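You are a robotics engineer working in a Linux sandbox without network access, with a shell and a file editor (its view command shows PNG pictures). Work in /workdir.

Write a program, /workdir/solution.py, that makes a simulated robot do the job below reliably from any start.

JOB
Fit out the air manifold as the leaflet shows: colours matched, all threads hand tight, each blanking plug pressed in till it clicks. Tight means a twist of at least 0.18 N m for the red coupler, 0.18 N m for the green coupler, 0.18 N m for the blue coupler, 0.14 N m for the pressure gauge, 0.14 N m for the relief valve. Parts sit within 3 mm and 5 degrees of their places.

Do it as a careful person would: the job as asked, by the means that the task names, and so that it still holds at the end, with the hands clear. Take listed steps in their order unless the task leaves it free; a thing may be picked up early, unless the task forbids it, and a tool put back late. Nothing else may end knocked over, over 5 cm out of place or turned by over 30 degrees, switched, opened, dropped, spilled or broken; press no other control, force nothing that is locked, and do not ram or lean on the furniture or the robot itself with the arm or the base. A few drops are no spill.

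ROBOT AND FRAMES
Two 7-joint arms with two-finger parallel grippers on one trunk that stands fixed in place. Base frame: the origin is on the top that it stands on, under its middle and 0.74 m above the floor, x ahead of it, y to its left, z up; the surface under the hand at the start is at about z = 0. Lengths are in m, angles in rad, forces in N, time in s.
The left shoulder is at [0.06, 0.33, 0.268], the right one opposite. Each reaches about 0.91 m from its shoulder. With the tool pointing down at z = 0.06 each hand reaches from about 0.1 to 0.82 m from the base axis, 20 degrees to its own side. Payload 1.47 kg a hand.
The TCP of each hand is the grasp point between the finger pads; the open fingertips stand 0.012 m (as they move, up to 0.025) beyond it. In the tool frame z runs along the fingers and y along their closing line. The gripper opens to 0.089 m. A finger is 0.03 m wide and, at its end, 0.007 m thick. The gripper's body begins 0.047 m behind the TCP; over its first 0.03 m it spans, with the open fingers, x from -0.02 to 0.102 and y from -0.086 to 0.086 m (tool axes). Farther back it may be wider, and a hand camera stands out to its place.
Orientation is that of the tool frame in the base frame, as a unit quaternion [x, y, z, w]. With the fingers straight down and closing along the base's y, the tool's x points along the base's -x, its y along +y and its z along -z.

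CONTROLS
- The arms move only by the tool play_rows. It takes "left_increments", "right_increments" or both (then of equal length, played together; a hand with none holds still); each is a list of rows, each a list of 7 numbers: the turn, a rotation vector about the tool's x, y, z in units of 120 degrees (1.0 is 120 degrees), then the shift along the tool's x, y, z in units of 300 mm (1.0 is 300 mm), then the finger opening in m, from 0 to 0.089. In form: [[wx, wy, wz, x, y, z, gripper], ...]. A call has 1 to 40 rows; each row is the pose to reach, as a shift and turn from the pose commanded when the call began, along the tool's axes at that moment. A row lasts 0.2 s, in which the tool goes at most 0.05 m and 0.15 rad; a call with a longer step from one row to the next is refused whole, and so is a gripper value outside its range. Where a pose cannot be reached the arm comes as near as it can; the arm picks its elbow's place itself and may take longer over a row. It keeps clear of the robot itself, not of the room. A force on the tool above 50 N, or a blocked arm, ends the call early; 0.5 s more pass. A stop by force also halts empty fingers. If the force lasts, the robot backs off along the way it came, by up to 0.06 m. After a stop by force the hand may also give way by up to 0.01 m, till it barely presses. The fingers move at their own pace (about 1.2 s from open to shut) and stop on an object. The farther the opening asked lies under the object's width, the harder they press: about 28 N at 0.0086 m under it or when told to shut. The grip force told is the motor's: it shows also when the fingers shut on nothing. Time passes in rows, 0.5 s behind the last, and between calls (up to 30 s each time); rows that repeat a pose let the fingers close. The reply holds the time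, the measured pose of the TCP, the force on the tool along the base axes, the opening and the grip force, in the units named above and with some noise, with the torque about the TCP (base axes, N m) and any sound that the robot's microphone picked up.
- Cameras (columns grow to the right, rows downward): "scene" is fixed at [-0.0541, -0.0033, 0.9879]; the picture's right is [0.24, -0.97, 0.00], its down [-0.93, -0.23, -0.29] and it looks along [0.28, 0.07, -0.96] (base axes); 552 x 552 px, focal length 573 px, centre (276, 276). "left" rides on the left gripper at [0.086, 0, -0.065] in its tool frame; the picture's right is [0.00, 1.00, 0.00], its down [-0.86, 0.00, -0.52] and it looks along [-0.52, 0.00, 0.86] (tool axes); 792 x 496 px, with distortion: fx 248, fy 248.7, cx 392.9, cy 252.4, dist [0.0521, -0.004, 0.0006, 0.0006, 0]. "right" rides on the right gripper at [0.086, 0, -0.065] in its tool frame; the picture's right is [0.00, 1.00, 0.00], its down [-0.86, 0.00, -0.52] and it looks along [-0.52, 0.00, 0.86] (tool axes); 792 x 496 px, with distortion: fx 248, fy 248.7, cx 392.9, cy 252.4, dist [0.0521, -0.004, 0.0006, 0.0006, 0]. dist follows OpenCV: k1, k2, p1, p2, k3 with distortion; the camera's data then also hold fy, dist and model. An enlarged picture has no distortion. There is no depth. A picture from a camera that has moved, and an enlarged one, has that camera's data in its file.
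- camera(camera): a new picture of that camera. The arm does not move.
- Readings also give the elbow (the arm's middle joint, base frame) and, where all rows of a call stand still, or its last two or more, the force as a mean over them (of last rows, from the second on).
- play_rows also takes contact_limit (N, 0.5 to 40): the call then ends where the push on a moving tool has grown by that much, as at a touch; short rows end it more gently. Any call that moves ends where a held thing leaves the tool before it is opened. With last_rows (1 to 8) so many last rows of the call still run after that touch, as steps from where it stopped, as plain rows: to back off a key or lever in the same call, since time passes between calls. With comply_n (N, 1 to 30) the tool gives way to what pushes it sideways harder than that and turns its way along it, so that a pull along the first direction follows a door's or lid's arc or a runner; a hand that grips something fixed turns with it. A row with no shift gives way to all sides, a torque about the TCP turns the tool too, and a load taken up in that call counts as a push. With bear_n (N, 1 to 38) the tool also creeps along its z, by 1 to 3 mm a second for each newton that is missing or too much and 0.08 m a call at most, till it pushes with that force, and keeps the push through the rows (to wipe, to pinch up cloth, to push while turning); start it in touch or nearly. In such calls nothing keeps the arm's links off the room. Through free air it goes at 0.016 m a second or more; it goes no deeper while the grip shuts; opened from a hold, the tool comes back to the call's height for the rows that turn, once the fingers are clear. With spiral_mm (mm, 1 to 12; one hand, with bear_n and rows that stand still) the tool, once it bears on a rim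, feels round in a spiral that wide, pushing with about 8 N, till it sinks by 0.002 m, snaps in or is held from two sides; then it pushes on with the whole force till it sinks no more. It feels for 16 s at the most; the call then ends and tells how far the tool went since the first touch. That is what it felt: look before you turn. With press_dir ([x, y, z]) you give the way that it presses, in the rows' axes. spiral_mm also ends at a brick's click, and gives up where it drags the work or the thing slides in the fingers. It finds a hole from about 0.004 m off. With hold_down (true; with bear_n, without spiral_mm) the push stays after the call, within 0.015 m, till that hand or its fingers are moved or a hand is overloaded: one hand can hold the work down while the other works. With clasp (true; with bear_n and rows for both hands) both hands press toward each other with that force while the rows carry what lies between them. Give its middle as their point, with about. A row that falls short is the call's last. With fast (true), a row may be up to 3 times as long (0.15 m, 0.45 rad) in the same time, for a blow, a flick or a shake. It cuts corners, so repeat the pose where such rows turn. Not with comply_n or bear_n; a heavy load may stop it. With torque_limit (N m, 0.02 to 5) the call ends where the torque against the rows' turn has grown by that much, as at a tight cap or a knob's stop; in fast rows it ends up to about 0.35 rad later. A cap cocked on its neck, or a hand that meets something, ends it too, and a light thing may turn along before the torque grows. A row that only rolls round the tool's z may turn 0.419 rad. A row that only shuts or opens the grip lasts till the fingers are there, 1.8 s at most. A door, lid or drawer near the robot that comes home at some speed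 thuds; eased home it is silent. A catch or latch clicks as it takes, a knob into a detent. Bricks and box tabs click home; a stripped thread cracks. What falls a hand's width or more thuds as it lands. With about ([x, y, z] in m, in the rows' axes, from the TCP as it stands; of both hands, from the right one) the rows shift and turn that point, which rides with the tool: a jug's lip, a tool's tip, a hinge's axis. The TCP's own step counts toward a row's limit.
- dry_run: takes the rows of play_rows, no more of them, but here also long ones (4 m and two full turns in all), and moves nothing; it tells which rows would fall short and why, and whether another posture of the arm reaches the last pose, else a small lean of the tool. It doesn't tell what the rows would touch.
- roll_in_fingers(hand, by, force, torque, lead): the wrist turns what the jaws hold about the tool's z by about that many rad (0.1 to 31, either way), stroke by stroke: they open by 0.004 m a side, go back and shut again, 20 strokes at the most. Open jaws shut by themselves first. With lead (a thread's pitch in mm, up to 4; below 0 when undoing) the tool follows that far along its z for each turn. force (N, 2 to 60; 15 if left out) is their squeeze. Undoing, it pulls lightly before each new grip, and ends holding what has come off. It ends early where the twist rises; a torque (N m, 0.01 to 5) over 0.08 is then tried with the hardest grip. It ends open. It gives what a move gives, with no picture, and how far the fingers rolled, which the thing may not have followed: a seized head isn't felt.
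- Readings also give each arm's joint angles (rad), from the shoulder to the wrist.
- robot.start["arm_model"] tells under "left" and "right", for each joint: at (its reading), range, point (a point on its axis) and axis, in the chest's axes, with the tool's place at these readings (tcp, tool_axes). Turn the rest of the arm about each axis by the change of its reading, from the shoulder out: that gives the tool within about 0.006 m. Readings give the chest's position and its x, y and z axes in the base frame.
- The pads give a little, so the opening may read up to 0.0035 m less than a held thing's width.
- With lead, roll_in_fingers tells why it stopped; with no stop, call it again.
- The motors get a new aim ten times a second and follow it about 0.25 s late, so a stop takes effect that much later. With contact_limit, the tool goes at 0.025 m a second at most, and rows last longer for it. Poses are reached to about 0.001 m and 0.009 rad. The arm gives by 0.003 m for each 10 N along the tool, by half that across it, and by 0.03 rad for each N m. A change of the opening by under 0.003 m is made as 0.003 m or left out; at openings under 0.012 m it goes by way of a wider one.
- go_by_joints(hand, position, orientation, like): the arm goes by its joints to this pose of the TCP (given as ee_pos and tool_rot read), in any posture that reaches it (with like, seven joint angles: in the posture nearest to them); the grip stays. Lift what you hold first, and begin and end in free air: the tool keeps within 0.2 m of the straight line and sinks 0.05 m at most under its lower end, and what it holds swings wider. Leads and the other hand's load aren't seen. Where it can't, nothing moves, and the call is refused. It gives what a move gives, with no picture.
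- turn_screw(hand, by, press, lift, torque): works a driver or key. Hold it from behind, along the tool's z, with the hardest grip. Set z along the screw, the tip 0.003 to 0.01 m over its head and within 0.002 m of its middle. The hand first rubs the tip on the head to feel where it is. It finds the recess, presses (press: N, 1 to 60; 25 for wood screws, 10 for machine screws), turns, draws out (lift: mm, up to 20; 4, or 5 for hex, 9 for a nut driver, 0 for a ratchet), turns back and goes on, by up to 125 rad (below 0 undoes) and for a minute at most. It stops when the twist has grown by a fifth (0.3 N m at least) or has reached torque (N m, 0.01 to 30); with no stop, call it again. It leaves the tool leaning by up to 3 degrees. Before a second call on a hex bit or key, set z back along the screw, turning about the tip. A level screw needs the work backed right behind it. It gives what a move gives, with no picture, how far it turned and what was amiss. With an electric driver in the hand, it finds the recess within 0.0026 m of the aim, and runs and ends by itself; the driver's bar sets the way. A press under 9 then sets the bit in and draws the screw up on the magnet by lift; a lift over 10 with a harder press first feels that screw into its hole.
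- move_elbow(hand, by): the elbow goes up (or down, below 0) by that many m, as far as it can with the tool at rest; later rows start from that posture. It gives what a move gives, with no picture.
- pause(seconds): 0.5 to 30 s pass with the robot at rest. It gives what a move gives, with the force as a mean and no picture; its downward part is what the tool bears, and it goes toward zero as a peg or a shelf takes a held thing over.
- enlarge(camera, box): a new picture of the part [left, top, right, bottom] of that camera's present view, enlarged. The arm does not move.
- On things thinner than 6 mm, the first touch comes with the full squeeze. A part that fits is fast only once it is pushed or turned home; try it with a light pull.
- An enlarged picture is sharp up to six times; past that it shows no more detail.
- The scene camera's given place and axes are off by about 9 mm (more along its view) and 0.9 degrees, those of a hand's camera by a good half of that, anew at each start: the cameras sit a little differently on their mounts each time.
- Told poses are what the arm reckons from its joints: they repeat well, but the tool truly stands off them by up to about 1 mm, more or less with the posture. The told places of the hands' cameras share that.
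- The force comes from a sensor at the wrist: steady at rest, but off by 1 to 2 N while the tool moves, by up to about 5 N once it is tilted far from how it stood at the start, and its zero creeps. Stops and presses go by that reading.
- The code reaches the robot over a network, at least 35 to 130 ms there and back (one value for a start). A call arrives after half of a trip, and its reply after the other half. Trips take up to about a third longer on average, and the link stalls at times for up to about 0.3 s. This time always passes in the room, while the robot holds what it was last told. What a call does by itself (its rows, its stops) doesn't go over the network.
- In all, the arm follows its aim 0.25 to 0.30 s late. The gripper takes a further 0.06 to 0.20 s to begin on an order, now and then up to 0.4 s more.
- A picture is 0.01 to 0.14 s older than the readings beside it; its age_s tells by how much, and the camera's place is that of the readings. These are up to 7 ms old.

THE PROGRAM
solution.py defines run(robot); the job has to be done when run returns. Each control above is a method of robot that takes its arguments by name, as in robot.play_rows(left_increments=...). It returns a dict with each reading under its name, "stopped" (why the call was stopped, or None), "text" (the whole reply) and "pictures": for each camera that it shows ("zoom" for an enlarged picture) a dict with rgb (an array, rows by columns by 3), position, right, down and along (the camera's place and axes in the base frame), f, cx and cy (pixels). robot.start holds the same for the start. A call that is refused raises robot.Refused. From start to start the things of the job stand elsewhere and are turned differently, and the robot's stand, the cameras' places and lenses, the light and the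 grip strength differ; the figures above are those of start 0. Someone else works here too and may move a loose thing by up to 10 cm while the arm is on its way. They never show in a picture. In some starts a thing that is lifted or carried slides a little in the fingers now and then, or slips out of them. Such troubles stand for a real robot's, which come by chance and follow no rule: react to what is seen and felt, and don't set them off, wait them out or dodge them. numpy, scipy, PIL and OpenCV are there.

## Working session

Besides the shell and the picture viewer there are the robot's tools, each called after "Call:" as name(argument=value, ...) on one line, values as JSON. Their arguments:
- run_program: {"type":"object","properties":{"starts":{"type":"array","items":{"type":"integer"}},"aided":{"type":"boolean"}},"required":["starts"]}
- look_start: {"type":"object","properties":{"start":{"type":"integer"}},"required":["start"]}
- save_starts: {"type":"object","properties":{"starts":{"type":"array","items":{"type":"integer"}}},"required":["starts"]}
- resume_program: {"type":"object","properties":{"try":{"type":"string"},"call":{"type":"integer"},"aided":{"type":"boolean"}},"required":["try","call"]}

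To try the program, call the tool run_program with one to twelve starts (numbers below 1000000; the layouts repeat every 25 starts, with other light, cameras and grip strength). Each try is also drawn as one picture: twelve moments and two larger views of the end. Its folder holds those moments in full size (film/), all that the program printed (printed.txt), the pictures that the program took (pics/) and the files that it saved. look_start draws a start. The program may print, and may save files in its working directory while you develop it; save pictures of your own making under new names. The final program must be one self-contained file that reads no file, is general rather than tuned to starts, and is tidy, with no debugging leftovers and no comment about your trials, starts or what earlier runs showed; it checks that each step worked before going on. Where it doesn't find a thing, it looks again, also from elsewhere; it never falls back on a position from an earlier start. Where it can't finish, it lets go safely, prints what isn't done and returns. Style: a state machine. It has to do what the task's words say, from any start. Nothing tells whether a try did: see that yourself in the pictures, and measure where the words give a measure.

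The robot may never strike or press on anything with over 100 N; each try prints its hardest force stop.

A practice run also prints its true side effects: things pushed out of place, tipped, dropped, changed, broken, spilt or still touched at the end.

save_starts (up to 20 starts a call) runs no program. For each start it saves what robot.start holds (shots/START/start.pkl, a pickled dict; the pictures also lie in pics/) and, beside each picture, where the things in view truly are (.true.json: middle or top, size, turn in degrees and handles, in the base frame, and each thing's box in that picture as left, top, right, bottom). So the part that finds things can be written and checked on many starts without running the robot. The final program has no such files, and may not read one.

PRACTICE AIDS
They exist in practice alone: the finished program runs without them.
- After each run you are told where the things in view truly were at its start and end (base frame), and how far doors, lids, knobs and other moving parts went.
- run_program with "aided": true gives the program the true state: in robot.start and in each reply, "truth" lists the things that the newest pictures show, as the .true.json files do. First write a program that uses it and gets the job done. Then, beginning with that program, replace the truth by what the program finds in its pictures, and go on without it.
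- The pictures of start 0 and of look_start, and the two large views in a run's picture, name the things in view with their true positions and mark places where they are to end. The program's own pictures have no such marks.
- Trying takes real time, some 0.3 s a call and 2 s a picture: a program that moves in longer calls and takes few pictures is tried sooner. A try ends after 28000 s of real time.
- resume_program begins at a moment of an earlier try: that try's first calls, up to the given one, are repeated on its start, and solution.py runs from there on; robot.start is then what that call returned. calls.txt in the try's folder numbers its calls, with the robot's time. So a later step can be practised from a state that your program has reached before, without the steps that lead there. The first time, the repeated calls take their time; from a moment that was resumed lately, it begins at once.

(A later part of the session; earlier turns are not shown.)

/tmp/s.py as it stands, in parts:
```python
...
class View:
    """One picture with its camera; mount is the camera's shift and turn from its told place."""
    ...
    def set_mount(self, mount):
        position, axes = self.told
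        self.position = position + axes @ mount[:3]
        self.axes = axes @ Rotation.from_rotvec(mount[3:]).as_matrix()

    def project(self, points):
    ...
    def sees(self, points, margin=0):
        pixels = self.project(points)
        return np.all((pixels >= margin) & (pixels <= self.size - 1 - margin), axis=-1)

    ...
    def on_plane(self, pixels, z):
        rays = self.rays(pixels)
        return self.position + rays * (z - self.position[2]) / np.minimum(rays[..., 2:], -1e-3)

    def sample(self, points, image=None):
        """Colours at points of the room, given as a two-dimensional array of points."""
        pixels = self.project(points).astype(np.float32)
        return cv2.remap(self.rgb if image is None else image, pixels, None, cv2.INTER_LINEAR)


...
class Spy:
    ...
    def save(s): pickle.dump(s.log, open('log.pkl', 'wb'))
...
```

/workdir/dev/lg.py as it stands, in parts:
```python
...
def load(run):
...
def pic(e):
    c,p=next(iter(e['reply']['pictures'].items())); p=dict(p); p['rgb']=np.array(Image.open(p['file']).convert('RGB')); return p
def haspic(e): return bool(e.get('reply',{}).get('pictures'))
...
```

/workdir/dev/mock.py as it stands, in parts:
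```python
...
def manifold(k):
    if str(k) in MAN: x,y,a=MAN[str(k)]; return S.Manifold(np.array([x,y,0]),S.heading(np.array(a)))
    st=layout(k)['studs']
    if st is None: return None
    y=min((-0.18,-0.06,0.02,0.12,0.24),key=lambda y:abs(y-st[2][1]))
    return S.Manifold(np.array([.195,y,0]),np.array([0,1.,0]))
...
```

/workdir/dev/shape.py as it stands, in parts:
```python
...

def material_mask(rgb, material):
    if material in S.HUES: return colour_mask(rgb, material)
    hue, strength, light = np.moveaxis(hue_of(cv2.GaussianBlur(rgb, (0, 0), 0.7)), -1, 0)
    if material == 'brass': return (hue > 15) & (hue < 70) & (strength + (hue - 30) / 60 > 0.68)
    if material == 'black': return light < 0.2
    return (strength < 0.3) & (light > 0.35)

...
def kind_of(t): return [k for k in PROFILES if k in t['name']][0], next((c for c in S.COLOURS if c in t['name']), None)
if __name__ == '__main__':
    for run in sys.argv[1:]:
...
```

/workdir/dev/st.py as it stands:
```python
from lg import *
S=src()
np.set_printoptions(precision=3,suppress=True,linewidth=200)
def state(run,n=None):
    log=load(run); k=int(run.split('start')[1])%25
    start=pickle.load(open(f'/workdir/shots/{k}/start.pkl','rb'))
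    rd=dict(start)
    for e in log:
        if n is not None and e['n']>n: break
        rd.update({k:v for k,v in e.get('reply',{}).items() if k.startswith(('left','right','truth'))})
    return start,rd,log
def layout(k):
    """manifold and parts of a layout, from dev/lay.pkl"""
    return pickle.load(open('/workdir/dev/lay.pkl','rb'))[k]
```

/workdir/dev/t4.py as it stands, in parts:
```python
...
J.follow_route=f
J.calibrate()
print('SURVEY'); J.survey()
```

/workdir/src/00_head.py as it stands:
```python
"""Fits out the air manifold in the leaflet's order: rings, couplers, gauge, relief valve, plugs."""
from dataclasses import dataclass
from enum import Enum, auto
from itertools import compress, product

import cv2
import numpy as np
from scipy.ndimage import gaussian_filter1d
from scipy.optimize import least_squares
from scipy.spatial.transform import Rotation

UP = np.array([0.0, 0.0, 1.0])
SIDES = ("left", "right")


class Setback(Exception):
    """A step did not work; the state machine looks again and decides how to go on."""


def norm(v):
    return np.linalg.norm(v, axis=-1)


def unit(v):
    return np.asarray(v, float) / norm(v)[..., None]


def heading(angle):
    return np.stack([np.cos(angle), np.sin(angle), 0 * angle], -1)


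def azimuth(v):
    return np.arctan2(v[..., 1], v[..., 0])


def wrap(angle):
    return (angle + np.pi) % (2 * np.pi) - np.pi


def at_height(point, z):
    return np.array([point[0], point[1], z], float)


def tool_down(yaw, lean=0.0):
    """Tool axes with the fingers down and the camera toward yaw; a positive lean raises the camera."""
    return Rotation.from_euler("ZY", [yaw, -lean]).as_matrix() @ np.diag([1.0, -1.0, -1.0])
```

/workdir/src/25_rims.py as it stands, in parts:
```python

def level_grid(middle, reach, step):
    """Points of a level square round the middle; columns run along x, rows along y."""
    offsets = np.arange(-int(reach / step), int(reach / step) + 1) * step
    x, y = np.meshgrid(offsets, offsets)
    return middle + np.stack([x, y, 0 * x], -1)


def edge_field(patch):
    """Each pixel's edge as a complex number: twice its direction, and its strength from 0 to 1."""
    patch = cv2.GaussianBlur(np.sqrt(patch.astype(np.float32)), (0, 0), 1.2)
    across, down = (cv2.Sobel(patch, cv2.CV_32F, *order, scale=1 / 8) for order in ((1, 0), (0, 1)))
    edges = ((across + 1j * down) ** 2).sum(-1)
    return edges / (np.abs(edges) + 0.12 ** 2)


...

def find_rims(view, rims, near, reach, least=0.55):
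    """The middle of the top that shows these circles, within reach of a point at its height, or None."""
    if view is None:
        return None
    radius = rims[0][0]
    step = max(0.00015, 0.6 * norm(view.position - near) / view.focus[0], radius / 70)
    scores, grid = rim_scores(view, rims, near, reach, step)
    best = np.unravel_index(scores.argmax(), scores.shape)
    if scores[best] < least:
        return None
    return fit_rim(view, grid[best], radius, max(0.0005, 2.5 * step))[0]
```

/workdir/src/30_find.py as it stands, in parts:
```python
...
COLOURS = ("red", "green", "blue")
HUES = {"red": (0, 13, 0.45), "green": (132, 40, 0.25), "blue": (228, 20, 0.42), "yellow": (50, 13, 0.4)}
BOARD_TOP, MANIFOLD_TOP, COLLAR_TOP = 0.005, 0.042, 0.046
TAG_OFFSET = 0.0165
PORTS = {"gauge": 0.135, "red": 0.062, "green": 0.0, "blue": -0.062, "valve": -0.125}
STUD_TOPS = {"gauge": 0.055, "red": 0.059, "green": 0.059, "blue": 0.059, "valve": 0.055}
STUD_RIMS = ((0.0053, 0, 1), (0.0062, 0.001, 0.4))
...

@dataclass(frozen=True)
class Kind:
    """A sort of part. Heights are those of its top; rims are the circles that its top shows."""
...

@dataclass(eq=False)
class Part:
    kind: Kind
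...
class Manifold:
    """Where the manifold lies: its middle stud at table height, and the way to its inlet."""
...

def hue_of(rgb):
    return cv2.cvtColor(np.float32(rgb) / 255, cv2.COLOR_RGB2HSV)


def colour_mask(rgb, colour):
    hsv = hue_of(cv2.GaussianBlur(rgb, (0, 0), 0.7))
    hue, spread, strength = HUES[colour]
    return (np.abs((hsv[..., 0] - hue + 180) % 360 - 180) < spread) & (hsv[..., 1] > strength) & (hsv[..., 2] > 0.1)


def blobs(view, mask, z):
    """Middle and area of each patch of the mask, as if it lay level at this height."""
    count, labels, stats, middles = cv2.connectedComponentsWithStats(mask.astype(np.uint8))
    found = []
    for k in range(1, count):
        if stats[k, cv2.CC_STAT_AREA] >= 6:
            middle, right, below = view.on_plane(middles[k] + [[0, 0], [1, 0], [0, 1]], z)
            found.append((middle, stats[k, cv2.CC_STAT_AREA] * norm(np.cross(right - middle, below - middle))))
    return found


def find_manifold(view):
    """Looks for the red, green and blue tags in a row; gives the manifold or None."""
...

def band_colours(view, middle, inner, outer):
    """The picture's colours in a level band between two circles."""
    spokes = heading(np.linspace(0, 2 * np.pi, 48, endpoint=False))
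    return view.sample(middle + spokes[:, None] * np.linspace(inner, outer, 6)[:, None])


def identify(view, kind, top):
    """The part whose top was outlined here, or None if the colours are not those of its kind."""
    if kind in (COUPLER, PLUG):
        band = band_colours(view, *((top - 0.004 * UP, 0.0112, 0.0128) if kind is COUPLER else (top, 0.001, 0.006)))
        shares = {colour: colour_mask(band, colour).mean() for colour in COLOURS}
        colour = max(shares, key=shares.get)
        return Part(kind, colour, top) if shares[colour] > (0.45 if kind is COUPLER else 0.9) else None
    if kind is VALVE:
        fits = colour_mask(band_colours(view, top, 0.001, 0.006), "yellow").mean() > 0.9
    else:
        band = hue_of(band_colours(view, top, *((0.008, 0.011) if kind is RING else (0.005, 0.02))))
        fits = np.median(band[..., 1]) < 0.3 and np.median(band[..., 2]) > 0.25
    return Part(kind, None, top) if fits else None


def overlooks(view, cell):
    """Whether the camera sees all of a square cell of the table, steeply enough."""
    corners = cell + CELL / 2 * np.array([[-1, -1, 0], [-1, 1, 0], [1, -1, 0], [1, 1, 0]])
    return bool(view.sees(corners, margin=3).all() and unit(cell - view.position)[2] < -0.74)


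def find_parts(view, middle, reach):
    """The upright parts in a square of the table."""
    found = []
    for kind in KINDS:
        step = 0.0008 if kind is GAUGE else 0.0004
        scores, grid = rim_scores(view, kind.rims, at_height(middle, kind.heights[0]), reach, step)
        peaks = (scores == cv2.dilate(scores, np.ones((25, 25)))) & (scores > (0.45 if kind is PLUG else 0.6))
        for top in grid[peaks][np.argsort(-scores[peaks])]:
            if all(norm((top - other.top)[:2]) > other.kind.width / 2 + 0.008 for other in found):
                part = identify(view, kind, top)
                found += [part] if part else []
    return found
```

```bash
cd /workdir && cp -r src src_old1 && python3 - <<'E'
s=open('src/25_rims.py').read()
head='''

LEVEL = np.eye(3)[:2]
HUES = {"red": (0, 13, 0.45), "green": (132, 40, 0.25), "blue": (228, 20, 0.42), "yellow": (50, 13, 0.4)}


def square_to(axis):
    """Two unit vectors square to the axis and to each other, the first one level."""
    first = unit(np.cross(axis, UP if abs(axis[2]) < 0.9999 else LEVEL[0]))
    return np.array([first, np.cross(axis, first)])


def circle(middle, radius, plane=LEVEL, count=48):
    return middle + radius * heading(np.linspace(0, 2 * np.pi, count, endpoint=False))[:, :2] @ plane


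def square_grid(middle, reach, step, plane=LEVEL):
    """Points of a square round the middle; columns run along the plane's first vector."""
    offsets = np.arange(-round(reach / step), round(reach / step) + 1) * step
    return middle + np.stack(np.meshgrid(offsets, offsets), -1) @ plane


def material_mask(rgb, material):
    """Where a picture shows a colour, or brass, black or pale stuff."""
    hsv = cv2.cvtColor(cv2.GaussianBlur(np.float32(rgb) / 255, (0, 0), 0.7), cv2.COLOR_RGB2HSV)
    hue, strength, light = np.moveaxis(hsv, -1, 0)
    if material in HUES:
        middle, spread, least = HUES[material]
        return (np.abs((hue - middle + 180) % 360 - 180) < spread) & (strength > least) & (light > 0.08)
    if material == "brass":
        return (hue > 15) & (hue < 70) & (strength + (hue - 30) / 60 > 0.68)
    if material == "black":
        return light < 0.2
    return (strength < 0.3) & (light > 0.25)
'''
i=s.index('\n\ndef edge_field')
s=head+s[i:]
s=s.replace('level_grid','square_grid')
s=s.replace('''def find_rims(view, rims, near, reach, least=0.55):''','''def find_rims(view, rims, near, reach, least=0.55, material=None):''')
s=s.replace('''    best = np.unravel_index(scores.argmax(), scores.shape)
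''','''    if material:
        share = cv2.blur(np.float32(material_mask(view.sample(grid), material)), (int(2 * radius / step),) * 2)
        scores = scores * (share > 0.4)
    best = np.unravel_index(scores.argmax(), scores.shape)
''')
open('src/25_rims.py','w').write(s)
E
cat > src/27_shape.py <<'E'


# ---------------------------------------------------------------- matching a part's shape

SHADES = np.array([[(k * 5 % 7) * 40, (k * 3 % 5) * 60, (k % 3) * 120] for k in range(16)], np.uint8)


class Patch:
    """A picture laid onto a plane through a part's middle, to be matched with drawings of that part."""

    def __init__(self, view, part, reach, step, plane=LEVEL):
        self.eye, self.middle, self.plane, self.step = view.position, part.middle, plane, step
        self.half = round(0.042 / step)
        self.shifts = square_grid(np.zeros(3), reach, step, plane)
        grid = square_grid(self.middle, (len(self.shifts) // 2 + self.half) * step, step, plane)
        rgb = view.sample(grid)
        edges = edge_field(rgb) * view.sees(grid, margin=4)
        self.materials = sorted({section.material for section in part.kind.sections})
        masks = [material_mask(rgb, part.colour if name == "colour" else name) for name in self.materials]
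        self.maps = np.float32([edges.real, edges.imag, *masks])

    def outline(self, points):
        """The outline of these points as the eye sees it on the plane, in sixteenths of a pixel."""
        normal, rays = np.cross(*self.plane), points - self.eye
        flat = self.eye + rays * ((self.middle - self.eye) @ normal / (rays @ normal))[:, None]
        pixels = (flat - self.middle) @ self.plane.T / self.step + self.half
        return cv2.convexHull(np.int32(16 * (pixels - 0.5 * unit(pixels - pixels.mean(0)))))

    def draw(self, part):
        """Numbers each pixel by the face that it shows: side, end or bore of one of the sections."""
        faces = np.zeros((2 * self.half + 1,) * 2, np.uint8)
        plane, from_top = square_to(part.axis), (self.eye - part.middle) @ part.axis > 0
        for k, section in list(enumerate(part.kind.sections))[::-1 if from_top else 1]:
            near, far = (part.top - depth * part.axis for depth in section[:2][::1 if from_top else -1])
            end = circle(near, section.radius, plane)
            shapes = [np.vstack([end, circle(far, section.radius, plane)]), end, circle(near, section.bore, plane)]
            for face, points in enumerate(shapes[:3 if section.bore else 2]):
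                cv2.fillConvexPoly(faces, self.outline(points), 3 * k + face + 1, shift=4)
        return faces

    def scores(self, part):
        """How well the part's edges and colours fit the picture at each of the shifts."""
        faces = self.draw(part)
        edges = edge_field(SHADES[faces])
        edges /= np.abs(edges).sum() + 1e-9
        of_section = [self.materials.index(section.material) for section in part.kind.sections]
        stuff = np.array([-1] + [index for own in of_section for index in (own, own, -1)])[faces]
        areas = [(stuff == index) * 0.5 / (1 + (stuff >= 0).sum()) for index in range(len(self.materials))]
        return sum(cv2.matchTemplate(layer, np.float32(kernel), cv2.TM_CCORR)
                   for layer, kernel in zip(self.maps, [edges.real, edges.imag, *areas]))


def match(patches, part):
    """The score of the shift at which the part fits all patches best, and the part so shifted."""
    scores = np.mean([patch.scores(part) for patch in patches], axis=0)
    best = np.unravel_index(scores.argmax(), scores.shape)
    return scores[best], part.moved(patches[0].shifts[best])


def best_match(patches, parts):
    return max((match(patches, part) for part in parts), key=lambda found: found[0])


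def refine(patches, part, hinges):
    """Climbs to the best fit by moves toward the eyes and turns about the hinges; gives score and part."""
    sight = unit(np.mean([patch.eye for patch in patches], axis=0) - part.middle)
    score, part = match(patches, part)
    for size in (4, 4, 4, 2, 2, 1, 1, 0.5):
        tries = [part.moved(sign * size * 0.0008 * sight) for sign in (-1, 1)]
        tries += [part.turned(sign * size * 0.03 * hinge) for hinge in hinges for sign in (-1, 1)]
        better, other = best_match(patches, tries)
        if better > score:
            score, part = better, other
    return score, part
E
python3 - <<'E'
s=open('/workdir/src/30_find.py').read()
a=s.index('@dataclass(frozen=True)\nclass Kind'); b=s.index('@dataclass(eq=False)\nclass Step')
s=s[:a]+'''class Section(NamedTuple):
    """A round piece of a part, between two depths under its top."""
    start: float
    end: float
    radius: float
    bore: float
    material: str


@dataclass(frozen=True)
class Kind:
    """A sort of part. Heights are those of its top; rims are the circles that its top shows."""
    name: str
    sections: tuple
    rims: tuple
    width: float
    waist: float
    beyond: float
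    stored: float
    seated: float
    fitted: float
    tilts: tuple = (0, np.pi / 2, np.pi)
    twist: float = 0.0

    @property
    def length(self):
        return self.sections[-1].end


RING = Kind("sealing ring", (Section(0, .004, .0119, .0068, "pale"),), ((.0068, 0, 1), (.0119, 0, 1)),
            width=.024, waist=.002, beyond=.0205, stored=.017, seated=.050, fitted=.050,
            tilts=(0, 0.45, 0.9, np.pi / 2))
COUPLER = Kind("coupler", (Section(0, .004, .0103, .0042, "brass"), Section(.004, .028, .0134, 0, "colour"),
                           Section(.028, .032, .0103, 0, "brass"), Section(.032, .046, .0113, .0065, "brass")),
               ((.0103, 0, 1), (.0042, .001, 1)),
               width=.027, waist=.016, beyond=.008, stored=.051, seated=.1005, fitted=.096, twist=0.28)
GAUGE = Kind("pressure gauge", (Section(0, .004, .0248, .0214, "pale"), Section(.004, .018, .024, 0, "black"),
                                Section(.018, .038, .0105, .0065, "brass")), ((.0214, 0, 1), (.0248, 0, 1)),
             width=.050, waist=.009, beyond=.010, stored=.043, seated=.0885, fitted=.084, twist=0.23,
             tilts=(0, 0.98, np.pi / 2, np.pi))
VALVE = Kind("relief valve", (Section(0, .008, .008, 0, "brass"), Section(.008, .012, .004, 0, "pale"),
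                              Section(.012, .034, .0112, 0, "brass"), Section(.034, .048, .0113, .0065, "brass")),
             ((.008, .001, 1), (.0066, 0, 1)),
             width=.024, waist=.026, beyond=.016, stored=.053, seated=.0985, fitted=.094, twist=0.23)
PLUG = Kind("blanking plug", (Section(0, .020, .0089, 0, "colour"), Section(.020, .024, .0075, 0, "pale"),
                              Section(.024, .039, .0037, 0, "pale")), ((.0086, .0015, 1), (.0068, 0, 1)),
            width=.018, waist=.010, beyond=.016, stored=.046, seated=.1215, fitted=.120)
KINDS = (GAUGE, COUPLER, VALVE, RING, PLUG)


@dataclass(eq=False)
class Part:
    """A part in the room or in a hand's own axes; its axis points from its foot to its top."""
    kind: Kind
    colour: str
    top: np.ndarray
    axis: np.ndarray

    @property
    def middle(self):
        return self.top - self.kind.length / 2 * self.axis

    @property
    def waist(self):
        return self.top - self.kind.waist * self.axis

    @property
    def tilt(self):
        return np.arccos(np.clip(self.axis[2], -1, 1))

    @property
    def lowest(self):
        return min(self.top[2] - depth * self.axis[2] - section.radius * np.sin(self.tilt)
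                   for section in self.kind.sections for depth in section[:2])

    def moved(self, shift):
        return replace(self, top=self.top + shift)

    def turned(self, turn):
        axis = Rotation.from_rotvec(turn).apply(self.axis)
        return replace(self, top=self.middle + self.kind.length / 2 * axis, axis=axis)

    def laid(self, spot, tilt, toward=0.0):
        """The same part with its middle over the spot, resting at the spot's height."""
        axis = np.sin(tilt) * heading(np.array(toward)) + np.cos(tilt) * UP
        part = replace(self, top=spot + self.kind.length / 2 * axis, axis=axis)
        return part.moved((spot[2] - part.lowest) * UP)

    def out_of(self, position, axes):
        return replace(self, top=position + axes @ self.top, axis=axes @ self.axis)

    def into(self, position, axes):
        return replace(self, top=(self.top - position) @ axes, axis=self.axis @ axes)


'''+s[b:]
s=s.replace('''HUES = {"red": (0, 13, 0.45), "green": (132, 40, 0.25), "blue": (228, 20, 0.42), "yellow": (50, 13, 0.4)}\n''','')
a=s.index('def hue_of'); b=s.index('def blobs')
s=s[:a]+s[b:]
s=s.replace('colour_mask','material_mask')
a=s.index('def band_colours'); b=s.index('def overlooks')
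s=s[:a]+'''def identify(view, kind, top):
    """The upright part whose top was outlined here, or None if its colours are not those of its kind."""
    inner, outer, depth, materials, least = {
        COUPLER: (.0112, .0128, .004, COLOURS, 0.45), PLUG: (.001, .006, 0, COLOURS, 0.9),
        VALVE: (.001, .006, 0, ("yellow",), 0.9), RING: (.008, .011, 0, ("pale",), 0.5),
        GAUGE: (.005, .020, 0, ("pale",), 0.5)}[kind]
    band = view.sample([circle(top - depth * UP, radius) for radius in np.linspace(inner, outer, 6)])
    share, material = max((material_mask(band, material).mean(), material) for material in materials)
    return Part(kind, material if material in COLOURS else None, top, UP) if share > least else None


'''+s[b:]
s=s.replace('kind.heights[0]','kind.stored')
open('/workdir/src/30_find.py','w').write(s)
s=open('/workdir/src/00_head.py').read()
s=s.replace('from dataclasses import dataclass','from dataclasses import dataclass, field, replace').replace('from itertools import compress, product\n','from itertools import compress, product\nfrom typing import NamedTuple\n')
open('/workdir/src/00_head.py','w').write(s)
E
cat > src/55_calib.py <<'E'


def fit_mount(sightings, manifold):
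    """Finds the camera's mount and the manifold's place from studs seen in many poses; also counts those that fit."""
    def manifold_at(values):
        return Manifold(at_height(values[6:8], 0), heading(values[8]))

    def misfits(values):
        errors = []
        for view, port, pixel in sightings:
            view.set_mount(values[:6])
            stud = manifold_at(values).stud(port)
            errors.append((view.on_plane(pixel, stud[2]) - stud)[:2])
        return np.array(errors)

    def residuals(values):
        errors = misfits(values) / 0.0002
        return np.r_[(errors / (1 + norm(errors)[:, None] ** 2) ** 0.25).ravel(), (values - guess) / doubt]

    guess = np.r_[np.zeros(6), manifold.middle[:2], azimuth(manifold.along)]
    doubt = np.r_[[0.004] * 3, [0.006] * 3, 0.015, 0.015, 0.05]
    values = least_squares(residuals, guess, x_scale=doubt).x
    return values[:6], manifold_at(values), int((norm(misfits(values)) < 0.0006).sum())
E
cd dev; cat > cal.py <<'E'
"""replays the calibration of logged runs; keeps the mounts in mounts.pkl"""
from st import *
def replay(run):
    start,_,log=state(run); M=None; out={}
    for e in log:
        if e['tag'].startswith('orient') and haspic(e): M=S.find_manifold(S.View(pic(e))) or M
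    if M is None: return
    for side in S.SIDES:
        es=[e for e in log if e['tag'].startswith('calibrate') and haspic(e) and e['kw']['camera']==side]
        M0=M; mount=np.zeros(6); sights=[]; reach=0.028; fit=0
        for i,e in enumerate(es):
            v=S.View(pic(e),mount); port=min(S.PORTS,key=lambda p:S.norm(v.project(M.stud(p))-v.size/2))
            seen=S.find_rims(v,S.STUD_RIMS,M.stud(port),reach,material='brass')
            if seen is not None: sights.append((v,port,v.project(seen)))
            if (i+1==len(es) or es[i+1]['n']!=e['n']+1) and len(sights)>=3:
                mount,M,fit=S.fit_mount(sights,M0); reach=0.014
        out[side]=mount; print(run,side,len(es),len(sights),fit,(mount*1e3).round(1),end=' ')
    print(); out['M']=(M.middle,M.along); return out
if __name__=='__main__':
    f='/workdir/dev/mounts.pkl'; D=pickle.load(open(f,'rb')) if os.path.exists(f) else {}
    for p in sys.argv[1:]:
        for run in sorted(glob.glob(f'/workdir/runs/{p}*')):
            run=os.path.basename(run); D[run]=replay(run)
    pickle.dump(D,open(f,'wb'))
E
OMP_NUM_THREADS=1 python3 cal.py 022 023 024
```

```text
022_start0 left 18 18 18 [-4.6 -1.2 -2.4  3.2  0.6 -8.1] 022_start0 right 18 18 18 [ 4.  -7.9 -6.   5.8  2.7  5.5] 
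022_start10 left 15 15 15 [ 3.6  1.2  0.4 -4.4  7.3  4.7] 022_start10 right 16 16 16 [ -2.8   0.5   1.5   3.6  -9.8 -10.5] 
022_start13 left 18 18 18 [ 0.   0.3  0.7  8.2 -0.5 -3.3] 022_start13 right 16 16 16 [ 1.4 -5.  -0.2  5.8  7.8  4.1] 
022_start16 left 18 18 17 [-4.6  1.1 -8.8 -0.2 12.5 -8.1] 022_start16 right 18 18 18 [ 2.1  0.4 -3.1  5.1  1.8 12.2] 
022_start17 left 15 15 15 [-4.  -0.7  1.2  3.1 -5.2 -8.7] 022_start17 right 16 16 16 [1.6 1.8 0.6 2.9 5.7 3.7] 
022_start18 left 18 18 18 [ 0.8  2.4 -4.6  2.1  5.2  2.5] 022_start18 right 18 18 18 [-1.7 -3.9 -1.3 -4.1  3.2 -5.2] 
022_start3 left 18 18 18 [-2.8 -0.7 -8.8  2.1 -8.8 -6.2] 022_start3 right 18 18 18 [  0.9   1.1  -0.3  -7.4  -2.4 -10.7] 
022_start4 left 18 18 18 [ 4.2  1.1  1.8 -1.9 -4.   1.4] 022_start4 right 18 18 18 [-8.4  3.   4.6  3.6  0.1 -7.2] 
023_start1 left 17 17 17 [ 1.9 -0.9  8.1 -1.8 -6.1  6.9] 023_start1 right 0 0 0 [0. 0. 0. 0. 0. 0.] 
023_start11 left 18 18 18 [ 8.4 -4.8  3.7  0.2 -4.3  1.9] 023_start11 right 18 18 18 [ -0.9   0.4  -1.6  -4.1 -12.1   0.3] 
023_start12 left 18 18 18 [-3.4  0.9 -2.6 -5.1 -0.8  7.2] 023_start12 right 17 17 17 [-0.5 -0.1 -1.8 -5.7 -2.7  8.4] 
023_start23 left 18 18 18 [-0.9  0.7 -4.8  1.7  1.4  4.1] 023_start23 right 17 17 17 [ 4.8  0.3  4.  -0.8  3.6  8.3] 
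023_start5 left 18 17 17 [ 0.9 -1.1 -2.8  0.6  2.1 -8.8] 023_start5 right 18 18 18 [-3.5 -0.3  1.7  3.2 -4.4 -9.3] 
023_start6 left 18 18 18 [-3.7  7.6 -7.6  0.1 -8.8 -1.6] 023_start6 right 18 17 17 [-3.3  5.  -6.4  4.2  5.3  2.8] 
023_start7 left 16 16 16 [ 0.8  0.9  7.3 -1.8 -1.2  1.5] 023_start7 right 18 18 18 [-4.9 -1.2 -6.  -5.2 -7.9 -1.6] 
023_start8 left 18 18 18 [ 3.2 -4.9 -4.4 -5.1  1.1 13.9] 023_start8 right 17 17 17 [ 2.  -1.6 -3.4 -0.5 -2.1 -2.2] 
023_start9 left 18 17 16 [ 4.  -0.3  5.5  0.5  2.1  3.4] 023_start9 right 18 18 18 [ 1.1  0.7  7.6 -1.6  6.1  2.2] 
```

```bash
cd /workdir/dev; python3 - <<'E'
s=open('cal.py').read()
s=s.replace("M=None; out={}\n","""M=None; out={}
    if run.startswith('024'):
        for e in log:
            if haspic(e):
                z=pic(e)['position'][2]
                if e['name']=='enlarge' and z>0.35: break
                e['tag']='orient' if e['name']=='camera' else 'calibrate'
""")
open('cal.py','w').write(s)
E
OMP_NUM_THREADS=1 python3 cal.py 024; python3 calls.py 023_start2 0-12 x; cat ../runs/023_start2/printed.txt | head -5
cat > ih.py <<'E'
"""in-hand measure against the truth"""
from st import *
import time
from scipy.spatial.transform import Rotation as R
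D=pickle.load(open('mounts.pkl','rb'))
def cases(run):
    start,_,log=state(run); rd=dict(start)
    for i,e in enumerate(log):
        rd.update({k:v for k,v in e.get('reply',{}).items() if k.startswith(('left','right'))})
        if haspic(e) and e['tag'].startswith(('carry','grasp')):
            side=e['kw']['camera']; kind=[k for k in S.KINDS if k.name in e['tag']][0]
            if abs(rd[side+'_grip_width']-kind.width)>0.004: continue
            if e['tag'].startswith('carry') and i+1<len(log) and haspic(log[i+1]): continue
            p=np.array(rd[side+'_ee_pos']); A=R.from_quat(rd[side+'_tool_rot']).as_matrix()
            ts=[t for t in e['reply'].get('truth',[]) if kind.name in t['name'] and S.norm(t['centre']-p)<0.04]
            if ts: yield e,S.View(pic(e),D[run][side]),kind,next((c for c in S.COLOURS if c in ts[0]['name']),None),p,A,np.array(ts[0]['centre'])
def measure(view,part,A):
    sight=S.unit(view.position-part.middle); plane=np.array([A[:,1],np.cross(sight,A[:,1])])
    patches=[S.Patch(view,part,0.011,0.0003,plane)]
    _,part=S.best_match(patches,[part.moved(d*sight) for d in np.arange(-0.012,0.0121,0.002)])
    return S.refine([S.Patch(view,part,0.0015,0.0002,plane)],part,[])
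if __name__=='__main__':
  res={}
  for run in sys.argv[1:]:
    for e,v,kind,col,p,A,c in cases(run):
        part=S.Part(kind,col,p+(kind.beyond-kind.waist)*A[:,2],S.UP); t0=time.time()
        score,q=measure(v,part,A); err=(q.middle-c)@A*1e3; slide=(c-part.middle)@A*1e3
        res.setdefault(kind.name,[]).append([*err,score,time.time()-t0])
        if S.norm(err)>2.5 or S.norm(slide)>2.5: print(run,e['n'],e['tag'][:22],'slide',slide.round(1),'err',err.round(1),f'{score:.2f}')
  for k,r in res.items(): r=np.array(r); print(k,len(r),'median',np.median(r,0).round(2),'sd',r.std(0).round(2),'min score',r[:,3].min().round(2))
E
OMP_NUM_THREADS=1 python3 ih.py 022_start0 022_start13 022_start18 &  OMP_NUM_THREADS=1 python3 ih.py 022_start3 022_start4 023_start23 > /tmp/b.txt; wait; cat /tmp/b.txt
```

```text
024_start25 left 18 18 18 [-2.3  2.6 -8.8 -6.3 -1.3 10. ] 024_start25 right 18 18 18 [ 4.4 -3.3 15.7  1.9 -1.8 -6.9] 
024_start29 left 18 18 18 [ -3.2   3.2   5.5 -14.    3.2   2.8] 024_start29 right 17 17 17 [ 2.3 -4.6  3.4  2.2  0.4  2.7] 
024_start35 left 18 18 18 [-2.4 -1.5 -5.  -7.2 -2.  -5.8] 024_start35 right 17 17 17 [ 5.5 -0.3  4.4  3.6 -6.9 -9.1] 
024_start41 left 18 18 18 [  5.5  -2.7  -8.7  -3.8   2.4 -12.8] 024_start41 right 16 10 10 [-3.3 -1.1 -4.3  4.8 -2.1 -6.7] 
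1 orient  l play_r  3r [  0.    0.  -24.5] -> [ 68.5 729.9 339.7] F [ 0.1 -0.1  0.1] w 88.7 t 1.2 
2 orient  r play_r  3r [0.  0.  0.1] -> [389.6  39.6 350.2] F [-0.2 -0.2  0. ] w 88.7 t 2.4 
3 orient  r go_by_   -> [ 300.6 -151.3  400.3] F [ 0.  -0.1  0.4] w 88.7 t 4.7 
4 orient  l go_by_   -> [292.4 584.7 349.3] F [-0.1  0.1  0.1] w 88.7 t 7.1 
5 orient  l go_by_   -> [349.5 362.  349.4] F [0.  0.  0.3] w 88.7 t 9.5 
6 orient  l go_by_   -> [255.9 192.7 339.8] F [-0.3  0.2  0. ] w 88.7 t 11.1 
7 camera orient 
8 orient  l go_by_   -> [269.7 150.4 340.3] F [-0.1 -0.1 -0.2] w 88.7 t 12.4 
9 camera orient 
10 orient  r go_by_   -> [ 270.  -150.5  339.6] F [ 0.  -0.5  0. ] w 88.7 t 14.0 
11 camera orient 
12 orient  l go_by_   -> [313.3 281.8 340.7] F [0.  0.1 0. ] w 88.7 t 15.7 
   off sealing ring None [ 0.1641 -0.0812  0.017 ] 0.5706473693508166
sealing ring on the red port: go_by_joints was refused: it found no way there; nothing moved
not done: sealing ring on the red port
not done: sealing ring on the green port
not done: sealing ring on the blue port
022_start0 116 grasp green sealing ri slide [-0.6  0.8  0.1] err [-3.1  0.4  3. ] 1.15
022_start0 124 carry green sealing ri slide [-0.8  0.7  0.6] err [-1.7  1.   2. ] 0.87
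022_start0 194 carry green coupler slide [-1.3  0.6 -0.2] err [-2.   0.1  2.4] 0.86
022_start0 212 grasp blue coupler slide [-3.   0.5 -0.1] err [0.4 0.2 1.3] 0.77
022_start0 218 carry blue coupler slide [-2.4  0.1 -0.4] err [-2.2  0.6  1.8] 0.95
022_start0 237 grasp gauge pressure g slide [-0.6 -0.   0.7] err [ 2.  -0.4 -1.6] 0.99
022_start0 243 carry gauge pressure g slide [-0.9 -0.5  0.5] err [ 2.  -0.2 -1.7] 1.10
022_start0 270 carry valve relief val slide [-0.9 -0.2  0.1] err [-2.  -0.1  3.2] 0.75
022_start0 288 grasp red blanking plu slide [-1.5 -0.3 -0.6] err [-4.9  0.2  6. ] 0.57
022_start0 294 carry red blanking plu slide [-2.1  0.2 -0.5] err [-5.3  0.1  6.7] 0.62
022_start0 317 grasp green blanking p slide [ 0.2  0.  -0.1] err [-5.6  0.5  6. ] 0.50
022_start0 323 carry green blanking p slide [0.  1.  0.6] err [-5.4 -0.5  5.3] 0.67
022_start0 346 grasp blue blanking pl slide [-0.3  0.5 -0.1] err [-4.6 -0.4  5.4] 0.55
022_start0 352 carry blue blanking pl slide [0.4 0.2 0.6] err [-7.3 -0.4  6. ] 0.66
022_start13 92 grasp red sealing ring slide [ 1.  -0.1  0. ] err [-4.5  0.1  3.3] 1.08
022_start13 100 carry red sealing ring slide [ 0.4 -0.4 -0.8] err [-2.4  1.2  2.8] 0.80
022_start13 121 grasp green sealing ri slide [-0.5 -0.8  0. ] err [-2.4  0.4  2.7] 0.90
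022_start13 129 carry green sealing ri slide [-0.7 -0.3  0.3] err [-1.8  0.2  1.7] 0.90
022_start13 144 grasp blue sealing rin slide [-0.8 -0.3  0.1] err [-2.1  0.5  2.7] 0.88
022_start13 150 carry blue sealing rin slide [-0.1 -0.4 -3.9] err [-0.8  0.1  1.2] 0.96
022_start13 177 carry red coupler slide [ 0.  -0.3 -0.2] err [-2.6  1.   2.1] 0.97
022_start13 231 carry blue coupler slide [-0.5 -0.5  2.9] err [-3.2  1.   2. ] 1.01
022_start18 87 grasp red sealing ring slide [-0.1  0.1 -0. ] err [-2.4  0.1  2. ] 1.04
022_start18 111 grasp green sealing ri slide [-0.   0.7 -0.4] err [-2.4 -0.4  2. ] 1.05
022_start18 118 carry green sealing ri slide [-0.1  0.7 -2.8] err [-1.2  0.1  1.6] 0.94
022_start18 137 grasp blue sealing rin slide [-1.8 -1.7 -0.1] err [-1.2  0.7  2.2] 1.08
022_start18 145 carry blue sealing rin slide [-1.8 -0.4  0. ] err [-1.7 -0.5  2.6] 0.92
022_start18 161 grasp red coupler slide [-0.6  0.1 -0.3] err [-1.4  0.4  2.3] 0.83
022_start18 216 carry blue coupler slide [ 2.7 -0.9  3.9] err [-1.4  0.   2. ] 0.98
sealing ring 18 median [-1.7   0.13  1.98  0.93  1.17] sd [1.2  0.5  0.75 0.11 0.23] min score 0.68
coupler 18 median [-1.11  0.05  1.63  0.87  1.42] sd [0.91 0.5  0.44 0.08 0.25] min score 0.73
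pressure gauge 2 median [ 1.98 -0.3  -1.64  1.05  1.48] sd [0.02 0.13 0.05 0.06 0.03] min score 0.99
relief valve 2 median [-1.2  -0.23  2.56  0.76  1.52] sd [0.81 0.12 0.65 0.01 0.06] min score 0.75
blanking plug 6 median [-5.36 -0.12  6.03  0.6   1.36] sd [0.85 0.36 0.48 0.06 0.12] min score 0.5
022_start3 87 grasp red sealing ring slide [-0.9  0.   0.1] err [-1.9 -0.4  2.2] 0.91
022_start3 110 grasp green sealing ri slide [-2.4  0.  -0.2] err [-0.3 -0.2  2.5] 0.66
022_start3 117 carry green sealing ri slide [-1.6  0.2  0. ] err [-1.7  0.   2.3] 0.77
022_start3 136 grasp blue sealing rin slide [-1.5 -0.4 -0.2] err [-1.3 -0.5  2.4] 0.78
022_start3 144 carry blue sealing rin slide [-1.6 -0.2 -0.4] err [10.4 -1.3 -7.8] 0.58
022_start3 160 grasp red coupler slide [-2.6  0.1 -0. ] err [ 1.6 -0.5  0.7] 0.79
022_start3 166 carry red coupler slide [-1.6 -0.4 -0.5] err [-1.6 -0.3  2.3] 0.85
022_start3 186 grasp green coupler slide [-0.7 -0.1 -0.1] err [-0.7 -1.5  2.1] 0.83
022_start3 192 carry green coupler slide [-1.4 -0.   0.2] err [-1.8 -1.2  2.3] 0.82
022_start3 218 carry blue coupler slide [-1.7  0.2  0.2] err [-1.6  0.1  2.7] 0.77
022_start3 236 grasp gauge pressure g slide [-1.  -0.4 -0.1] err [ 2.2 -0.6 -1.5] 0.96
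022_start3 242 carry gauge pressure g slide [-1.2  0.6  0.5] err [ 1.7 -1.  -1.8] 1.06
022_start3 262 grasp valve relief val slide [-2.5  0.3  0. ] err [ 2.6  0.  -2.3] 0.69
022_start3 268 carry valve relief val slide [-2.9  0.3 -0.1] err [ 3.4 -0.4 -2.3] 0.72
022_start3 286 grasp red blanking plu slide [-1.8 -0.3 -0.3] err [-5.2  0.7  7.4] 0.69
022_start3 293 carry red blanking plu slide [-1.8  0.   0.4] err [-6.2  0.2  8. ] 0.71
022_start3 315 grasp green blanking p slide [-0.7  0.   0.4] err [ 6.   1.6 -2.6] 0.45
022_start3 321 carry green blanking p slide [-0.4 -0.2  0.5] err [-6.2  0.9  6.5] 0.64
022_start3 341 grasp blue blanking pl slide [-1.2  0.4  0.4] err [ 8.   0.4 -4.4] 0.40
022_start3 347 carry blue blanking pl slide [-1.7  0.3  0.3] err [-5.4  0.4  5.6] 0.66
022_start4 112 grasp green sealing ri slide [-0.8  0.4  0. ] err [-1.9 -0.7  2.3] 0.90
022_start4 133 grasp blue sealing rin slide [-0.1  0.3  0.1] err [-2.4 -0.3  2.4] 0.99
022_start4 139 carry blue sealing rin slide [-0.5 -0.   0.2] err [-1.8  0.3  2.1] 0.84
022_start4 213 carry blue coupler slide [-2.   0.3 -0.1] err [-1.   0.4  2.8] 0.85
022_start4 258 grasp valve relief val slide [-1.2 -0.4  0. ] err [ 2.2  0.8 -3. ] 0.64
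022_start4 283 grasp red blanking plu slide [-0.9  0.  -0.2] err [-4.7  0.8  6.4] 0.64
022_start4 289 carry red blanking plu slide [-1.4  0.5  0.8] err [-5.1 -0.7  6.3] 0.65
022_start4 313 grasp green blanking p slide [-1.7 -0.3 -0.6] err [-5.3 -0.3  6.6] 0.31
022_start4 319 carry green blanking p slide [-1.4  0.2 -0.6] err [-4.8 -0.7  6.2] 0.46
022_start4 341 grasp blue blanking pl slide [-1.  -0.4 -0.3] err [-4.7 -0.4  5.9] 0.37
022_start4 348 carry blue blanking pl slide [-0.6 -0.3  0.5] err [-5.5 -0.4  6.4] 0.45
023_start23 89 grasp red sealing ring slide [-0.9 -0.3  0.4] err [-1.5  0.3  2.4] 0.96
023_start23 96 carry red sealing ring slide [-0.8 -0.4  0.2] err [-1.3  0.2  2.3] 0.89
023_start23 116 grasp green sealing ri slide [-0.4 -1.1 -0.3] err [-3.1  1.6  4.1] 1.04
023_start23 140 grasp blue sealing rin slide [-1.4  0.1  0.3] err [-1.5 -0.4  2.5] 0.98
023_start23 146 carry blue sealing rin slide [-0.8 -0.4 -6.6] err [-1.6  0.3  2.5] 0.80
023_start23 192 carry green coupler slide [-0.6 -0.4 -0.2] err [-1.2  0.6  2.4] 0.85
023_start23 220 carry blue coupler slide [-1.6  0.2 -0.7] err [-1.4 -0.5  2.3] 0.84
023_start23 238 grasp gauge pressure g slide [ 0.3 -0.4  0.6] err [ 2.1  0.4 -2.1] 0.98
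sealing ring 18 median [-1.42  0.08  2.31  0.84  1.31] sd [2.78 0.68 2.38 0.13 0.12] min score 0.58
coupler 18 median [-0.87  0.03  1.75  0.84  1.45] sd [0.84 0.57 0.69 0.08 0.22] min score 0.56
pressure gauge 6 median [ 1.69 -0.27 -1.59  0.98  1.53] sd [0.33 0.42 0.27 0.06 0.21] min score 0.9
relief valve 4 median [ 2.41  0.08 -2.31  0.71  1.49] sd [0.83 0.43 0.35 0.04 0.16] min score 0.64
blanking plug 12 median [-5.17  0.34  6.34  0.55  1.53] sd [4.63 0.69 3.8  0.13 0.16] min score 0.31
```

```bash
cd /workdir/dev; cat > ih2.py <<'E'
from ih import *
import cv2
ims=[]
for spec in sys.argv[1:]:
    run,n=spec.split(':')
    for e,v,kind,col,p,A,c in cases(run):
        if e['n']!=int(n): continue
        part=S.Part(kind,col,c+kind.length/2*S.UP,S.UP); _,q=measure(v,part,A)
        sight=S.unit(v.position-part.middle); part=q.moved(((part.middle-q.middle)@sight)*sight)
        plane=np.array([A[:,1],np.cross(sight,A[:,1])]); P=S.Patch(v,part,0,0.0001,plane); f=P.draw(part)
        rgb=np.uint8(255*(v.sample(S.square_grid(P.middle,P.half*0.0001,0.0001,plane))/255)**0.5)
        ed=(f!=np.roll(f,1,0))|(f!=np.roll(f,1,1)); ed&=(np.indices(f.shape).sum(0)%12<5); rgb[ed]=(0,255,255)
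        ims.append(Image.fromarray(rgb[130:-130,(130 if kind is S.GAUGE else 260):-(130 if kind is S.GAUGE else 260)]))
W=sum(i.width for i in ims); o=Image.new('RGB',(W,ims[0].height)); x=0
for i in ims: o.paste(i,(x,0)); x+=i.width
o.save('/workdir/v/a.png')
E
python3 ih2.py 022_start0:95 022_start0:194 022_start0:270 022_start0:352 022_start0:243
```

```text
(no output)
```

View /workdir/v/a.png

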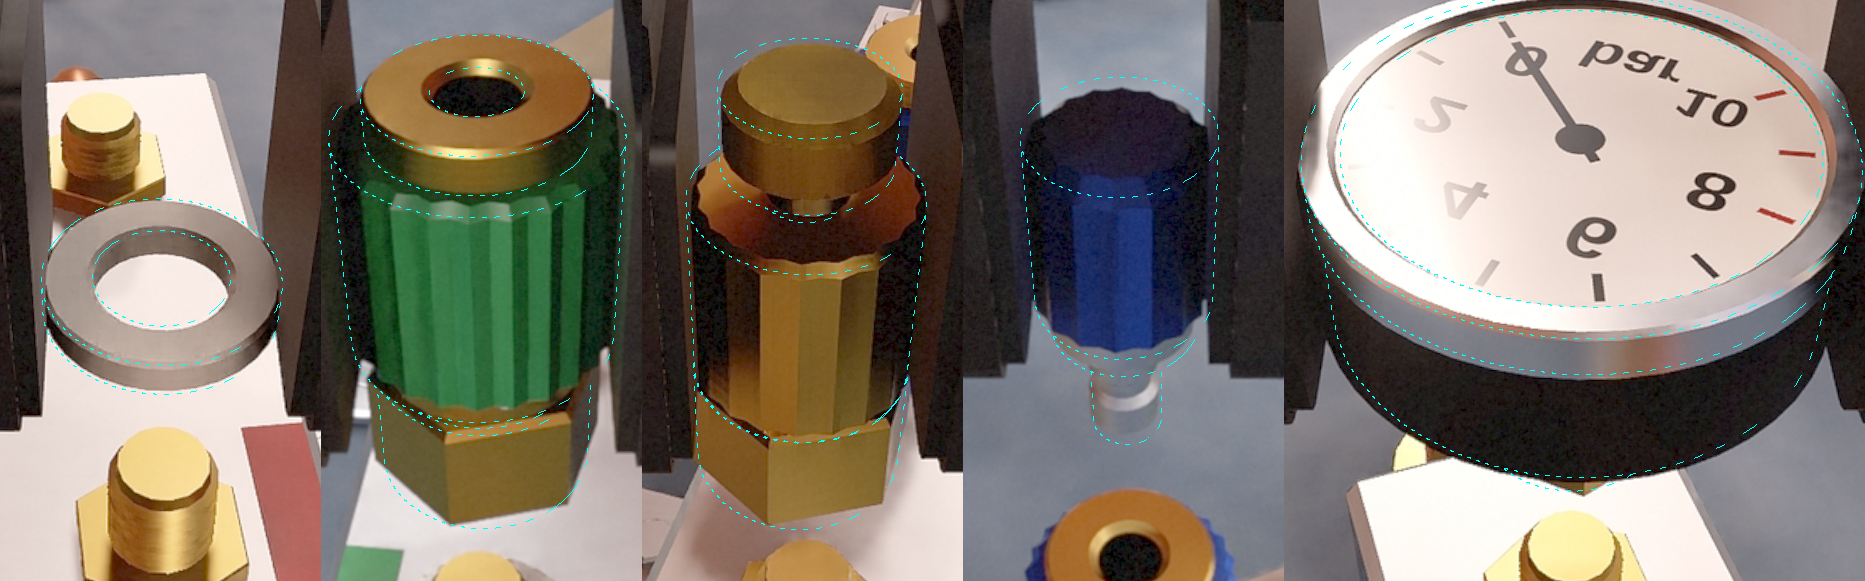

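```bash
cd /workdir/dev; cat > bias.py <<'E'
from ih import *
res={}
for run in D:
    if not D[run] or run.startswith('024'): continue
    start,_,log=state(run); rd=dict(start); rows=[]
    for i,e in enumerate(log):
        rd.update({k:v for k,v in e.get('reply',{}).items() if k.startswith(('left','right'))})
        if haspic(e) and e['tag'].startswith(('grasp','check')):
            side=e['kw']['camera']; kind=[k for k in S.KINDS if k.name in e['tag']][0]
            if abs(rd[side+'_grip_width']-kind.width)<0.004: continue
            v=S.View(pic(e),D[run][side]); ts=[t for t in e['reply'].get('truth',[]) if kind.name in t['name']]
            if not ts: continue
            t=min(ts,key=lambda t:S.norm(v.project(t['centre'])-v.size/2)); g=e['tag'][:5]
            top=S.at_height(t['centre'],kind.stored if g=='grasp' else kind.fitted)
            f=S.find_rims(v,kind.rims,top,0.004,0.4)
            if f is None: continue
            d=v.position-top; u=d[:2]/d[2]; err=(f-top)[:2]
            res.setdefault((kind.name,g),[]).append([-(err@u)/(u@u)*1e3,np.cross(np.r_[u,0],np.r_[err,0])[2]/S.norm(u)*1e3,(t['centre'][2]+kind.length/2-top[2])*1e3,S.norm(u)])
for k,r in sorted(res.items()): r=np.array(r); print(k,len(r),'seen z - assumed, sideways, true z - assumed, tan',np.median(r,0).round(2),r.std(0).round(2))
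E
OMP_NUM_THREADS=1 python3 bias.py
```

```text
('blanking plug', 'check') 16 seen z - assumed, sideways, true z - assumed, tan [-1.08 -0.17  0.5   0.76] [0.88 0.7  0.   0.03]
('blanking plug', 'grasp') 34 seen z - assumed, sideways, true z - assumed, tan [-1.92 -0.02  0.5   0.62] [0.92 0.68 0.32 0.22]
('coupler', 'check') 33 seen z - assumed, sideways, true z - assumed, tan [-1.35 -0.06  0.    0.75] [0.73 0.65 0.   0.03]
('coupler', 'grasp') 72 seen z - assumed, sideways, true z - assumed, tan [-1.67 -0.2   0.    0.63] [1.33 0.68 0.   0.21]
('pressure gauge', 'check') 8 seen z - assumed, sideways, true z - assumed, tan [0.35 0.   0.   0.75] [0.62 0.28 0.   0.03]
('pressure gauge', 'grasp') 16 seen z - assumed, sideways, true z - assumed, tan [-0.02 -0.38  0.    0.61] [1.01 0.55 0.   0.22]
('relief valve', 'check') 6 seen z - assumed, sideways, true z - assumed, tan [-1.78  0.1   0.    0.75] [0.98 0.25 0.   0.04]
('relief valve', 'grasp') 12 seen z - assumed, sideways, true z - assumed, tan [-1.96  0.13  0.    0.6 ] [1.51 0.32 0.   0.22]
('sealing ring', 'check') 40 seen z - assumed, sideways, true z - assumed, tan [-0.82  0.05  0.    0.77] [0.97 0.63 0.   0.1 ]
('sealing ring', 'grasp') 81 seen z - assumed, sideways, true z - assumed, tan [-1.09 -0.08  0.    0.58] [1.4  0.67 0.   0.23]
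```

```bash
cd /workdir && python3 - <<'E'
p='src/30_find.py'; s=open(p).read()
s=s.replace('STUD_TOPS = {"gauge": 0.055, "red": 0.059, "green": 0.059, "blue": 0.059, "valve": 0.055}','STUD_TOPS = {"gauge": 0.056, "red": 0.060, "green": 0.060, "blue": 0.060, "valve": 0.056}')
open(p,'w').write(s)
E
cd dev; (OMP_NUM_THREADS=1 python3 cal.py 022 023 024 >/dev/null; OMP_NUM_THREADS=1 python3 bias.py | cut -d' ' -f1-3,14- )
cat > fitdims.py <<'E'
from ih import *
import dataclasses,cv2
cv2.setNumThreads(1)
Sec=S.Section
INIT={'sealing ring':[(0,4,11.9,6.8,'pale')],
'coupler':[(0,4,10.3,4.2,'brass'),(4,28,13.2,0,'colour'),(28,32,10.3,0,'brass'),(32,46,11.3,6.5,'brass')],
'pressure gauge':[(0,4,24.8,21.6,'pale'),(4,18,24,0,'black'),(18,38,10.5,6.5,'brass')],
'relief valve':[(0,1.2,6.8,0,'brass'),(1.2,8,8,0,'brass'),(8,12,4,0,'pale'),(12,34,11.1,0,'brass'),(34,48,11.3,6.5,'brass')],
'blanking plug':[(0,1.5,7,0,'colour'),(1.5,20,8.6,0,'colour'),(20,24,7.5,0,'pale'),(24,39,3.7,0,'pale')]}
def build(kind,x,mats):
    n=len(mats); d=np.r_[0,x[:n-1],kind.length*1e3]/1e3
    return dataclasses.replace(kind,sections=tuple(Sec(d[k],d[k+1],x[n-1+k]/1e3,x[2*n-1+k]/1e3,mats[k]) for k in range(n)))
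for name in sys.argv[1:]:
    kind=[k for k in S.KINDS if name in k.name][0]; data=[]
    for run in D:
        if D[run] and not run.startswith('024'): data+=[c for c in cases(run) if c[2] is kind]
    data=data[::max(1,len(data)//20)]; P=[]
    for e,v,_,col,p,A,c in data:
        part=S.Part(kind,col,c+(kind.length/2-0.0005*(kind is S.PLUG))*S.UP,S.UP); sight=S.unit(v.position-part.middle)
        P.append((S.Patch(v,part,0.0016,0.0002,np.array([A[:,1],np.cross(sight,A[:,1])])),part))
    I=INIT[kind.name]; mats=[s[4] for s in I]; x=np.array([s[1] for s in I[:-1]]+[s[2] for s in I]+[s[3] for s in I],float)
    f=lambda x:np.mean([S.match([pa],dataclasses.replace(part,kind=build(kind,x,mats)))[0] for pa,part in P])
    best=f(x); b0=best
    for step in (0.6,0.3,0.3,0.15):
        for k in range(len(x)):
            if x[k]==0 or (k==len(x)-1 and len(mats)>1): continue
            for s in (-step,step):
                y=x.copy(); y[k]+=s; v=f(y)
                if v>best+1e-3: best,x=v,y; break
    print(name,len(P),f'{b0:.3f} -> {best:.3f}',[tuple(np.round(np.array(s[:4])*1e3,1).tolist()) for s in build(kind,x,mats).sections],flush=True)
E
OMP_NUM_THREADS=1 python3 fitdims.py ring coupler gauge & OMP_NUM_THREADS=1 python3 fitdims.py valve plug; wait
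```

```text
('blanking plug', 'check') tan [-0.1  -0.16  0.5   0.75] [0.85 0.69 0.   0.03]
('blanking plug', 'grasp') tan [-0.88  0.06  0.5   0.62] [0.86 0.66 0.32 0.22]
('coupler', 'check') 33 [-0.02 -0.01  0.    0.75] [0.78 0.66 0.   0.03]
('coupler', 'grasp') 72 [-0.53 -0.2   0.    0.62] [1.35 0.69 0.   0.21]
('pressure gauge', 'check') tan [1.37 0.   0.   0.74] [0.63 0.28 0.   0.03]
('pressure gauge', 'grasp') tan [ 1.   -0.38  0.    0.61] [1.02 0.55 0.   0.21]
('relief valve', 'check') tan [-0.8   0.1   0.    0.74] [1.   0.25 0.   0.04]
('relief valve', 'grasp') tan [-0.98  0.13  0.    0.6 ] [1.52 0.32 0.   0.21]
('sealing ring', 'check') tan [0.12 0.14 0.   0.76] [0.99 0.63 0.   0.1 ]
('sealing ring', 'grasp') tan [-0.12 -0.08  0.    0.58] [1.41 0.67 0.   0.23]
ring 20 0.889 -> 0.923 [(0.0, 4.0, 11.6, 7.1)]
valve 12 0.707 -> 0.786 [(0.0, 1.2, 6.2, 0.0), (1.2, 7.1, 8.0, 0.0), (7.1, 11.4, 4.0, 0.0), (11.4, 34.9, 11.1, 0.0), (34.9, 48.0, 11.6, 6.5)]
coupler 24 0.839 -> 0.883 [(0.0, 4.9, 10.0, 5.1), (4.9, 27.4, 13.5, 0.0), (27.4, 32.0, 10.3, 0.0), (32.0, 46.0, 11.6, 6.5)]
plug 34 0.544 -> 0.556 [(0.0, 2.1, 6.7, 0.0), (2.1, 20.0, 8.6, 0.0), (20.0, 24.0, 7.5, 0.0), (24.0, 39.0, 3.7, 0.0)]
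gauge 16 0.923 -> 1.019 [(0.0, 5.2, 24.8, 22.0), (5.2, 18.6, 24.8, 0.0), (18.6, 38.0, 10.5, 6.5)]
```

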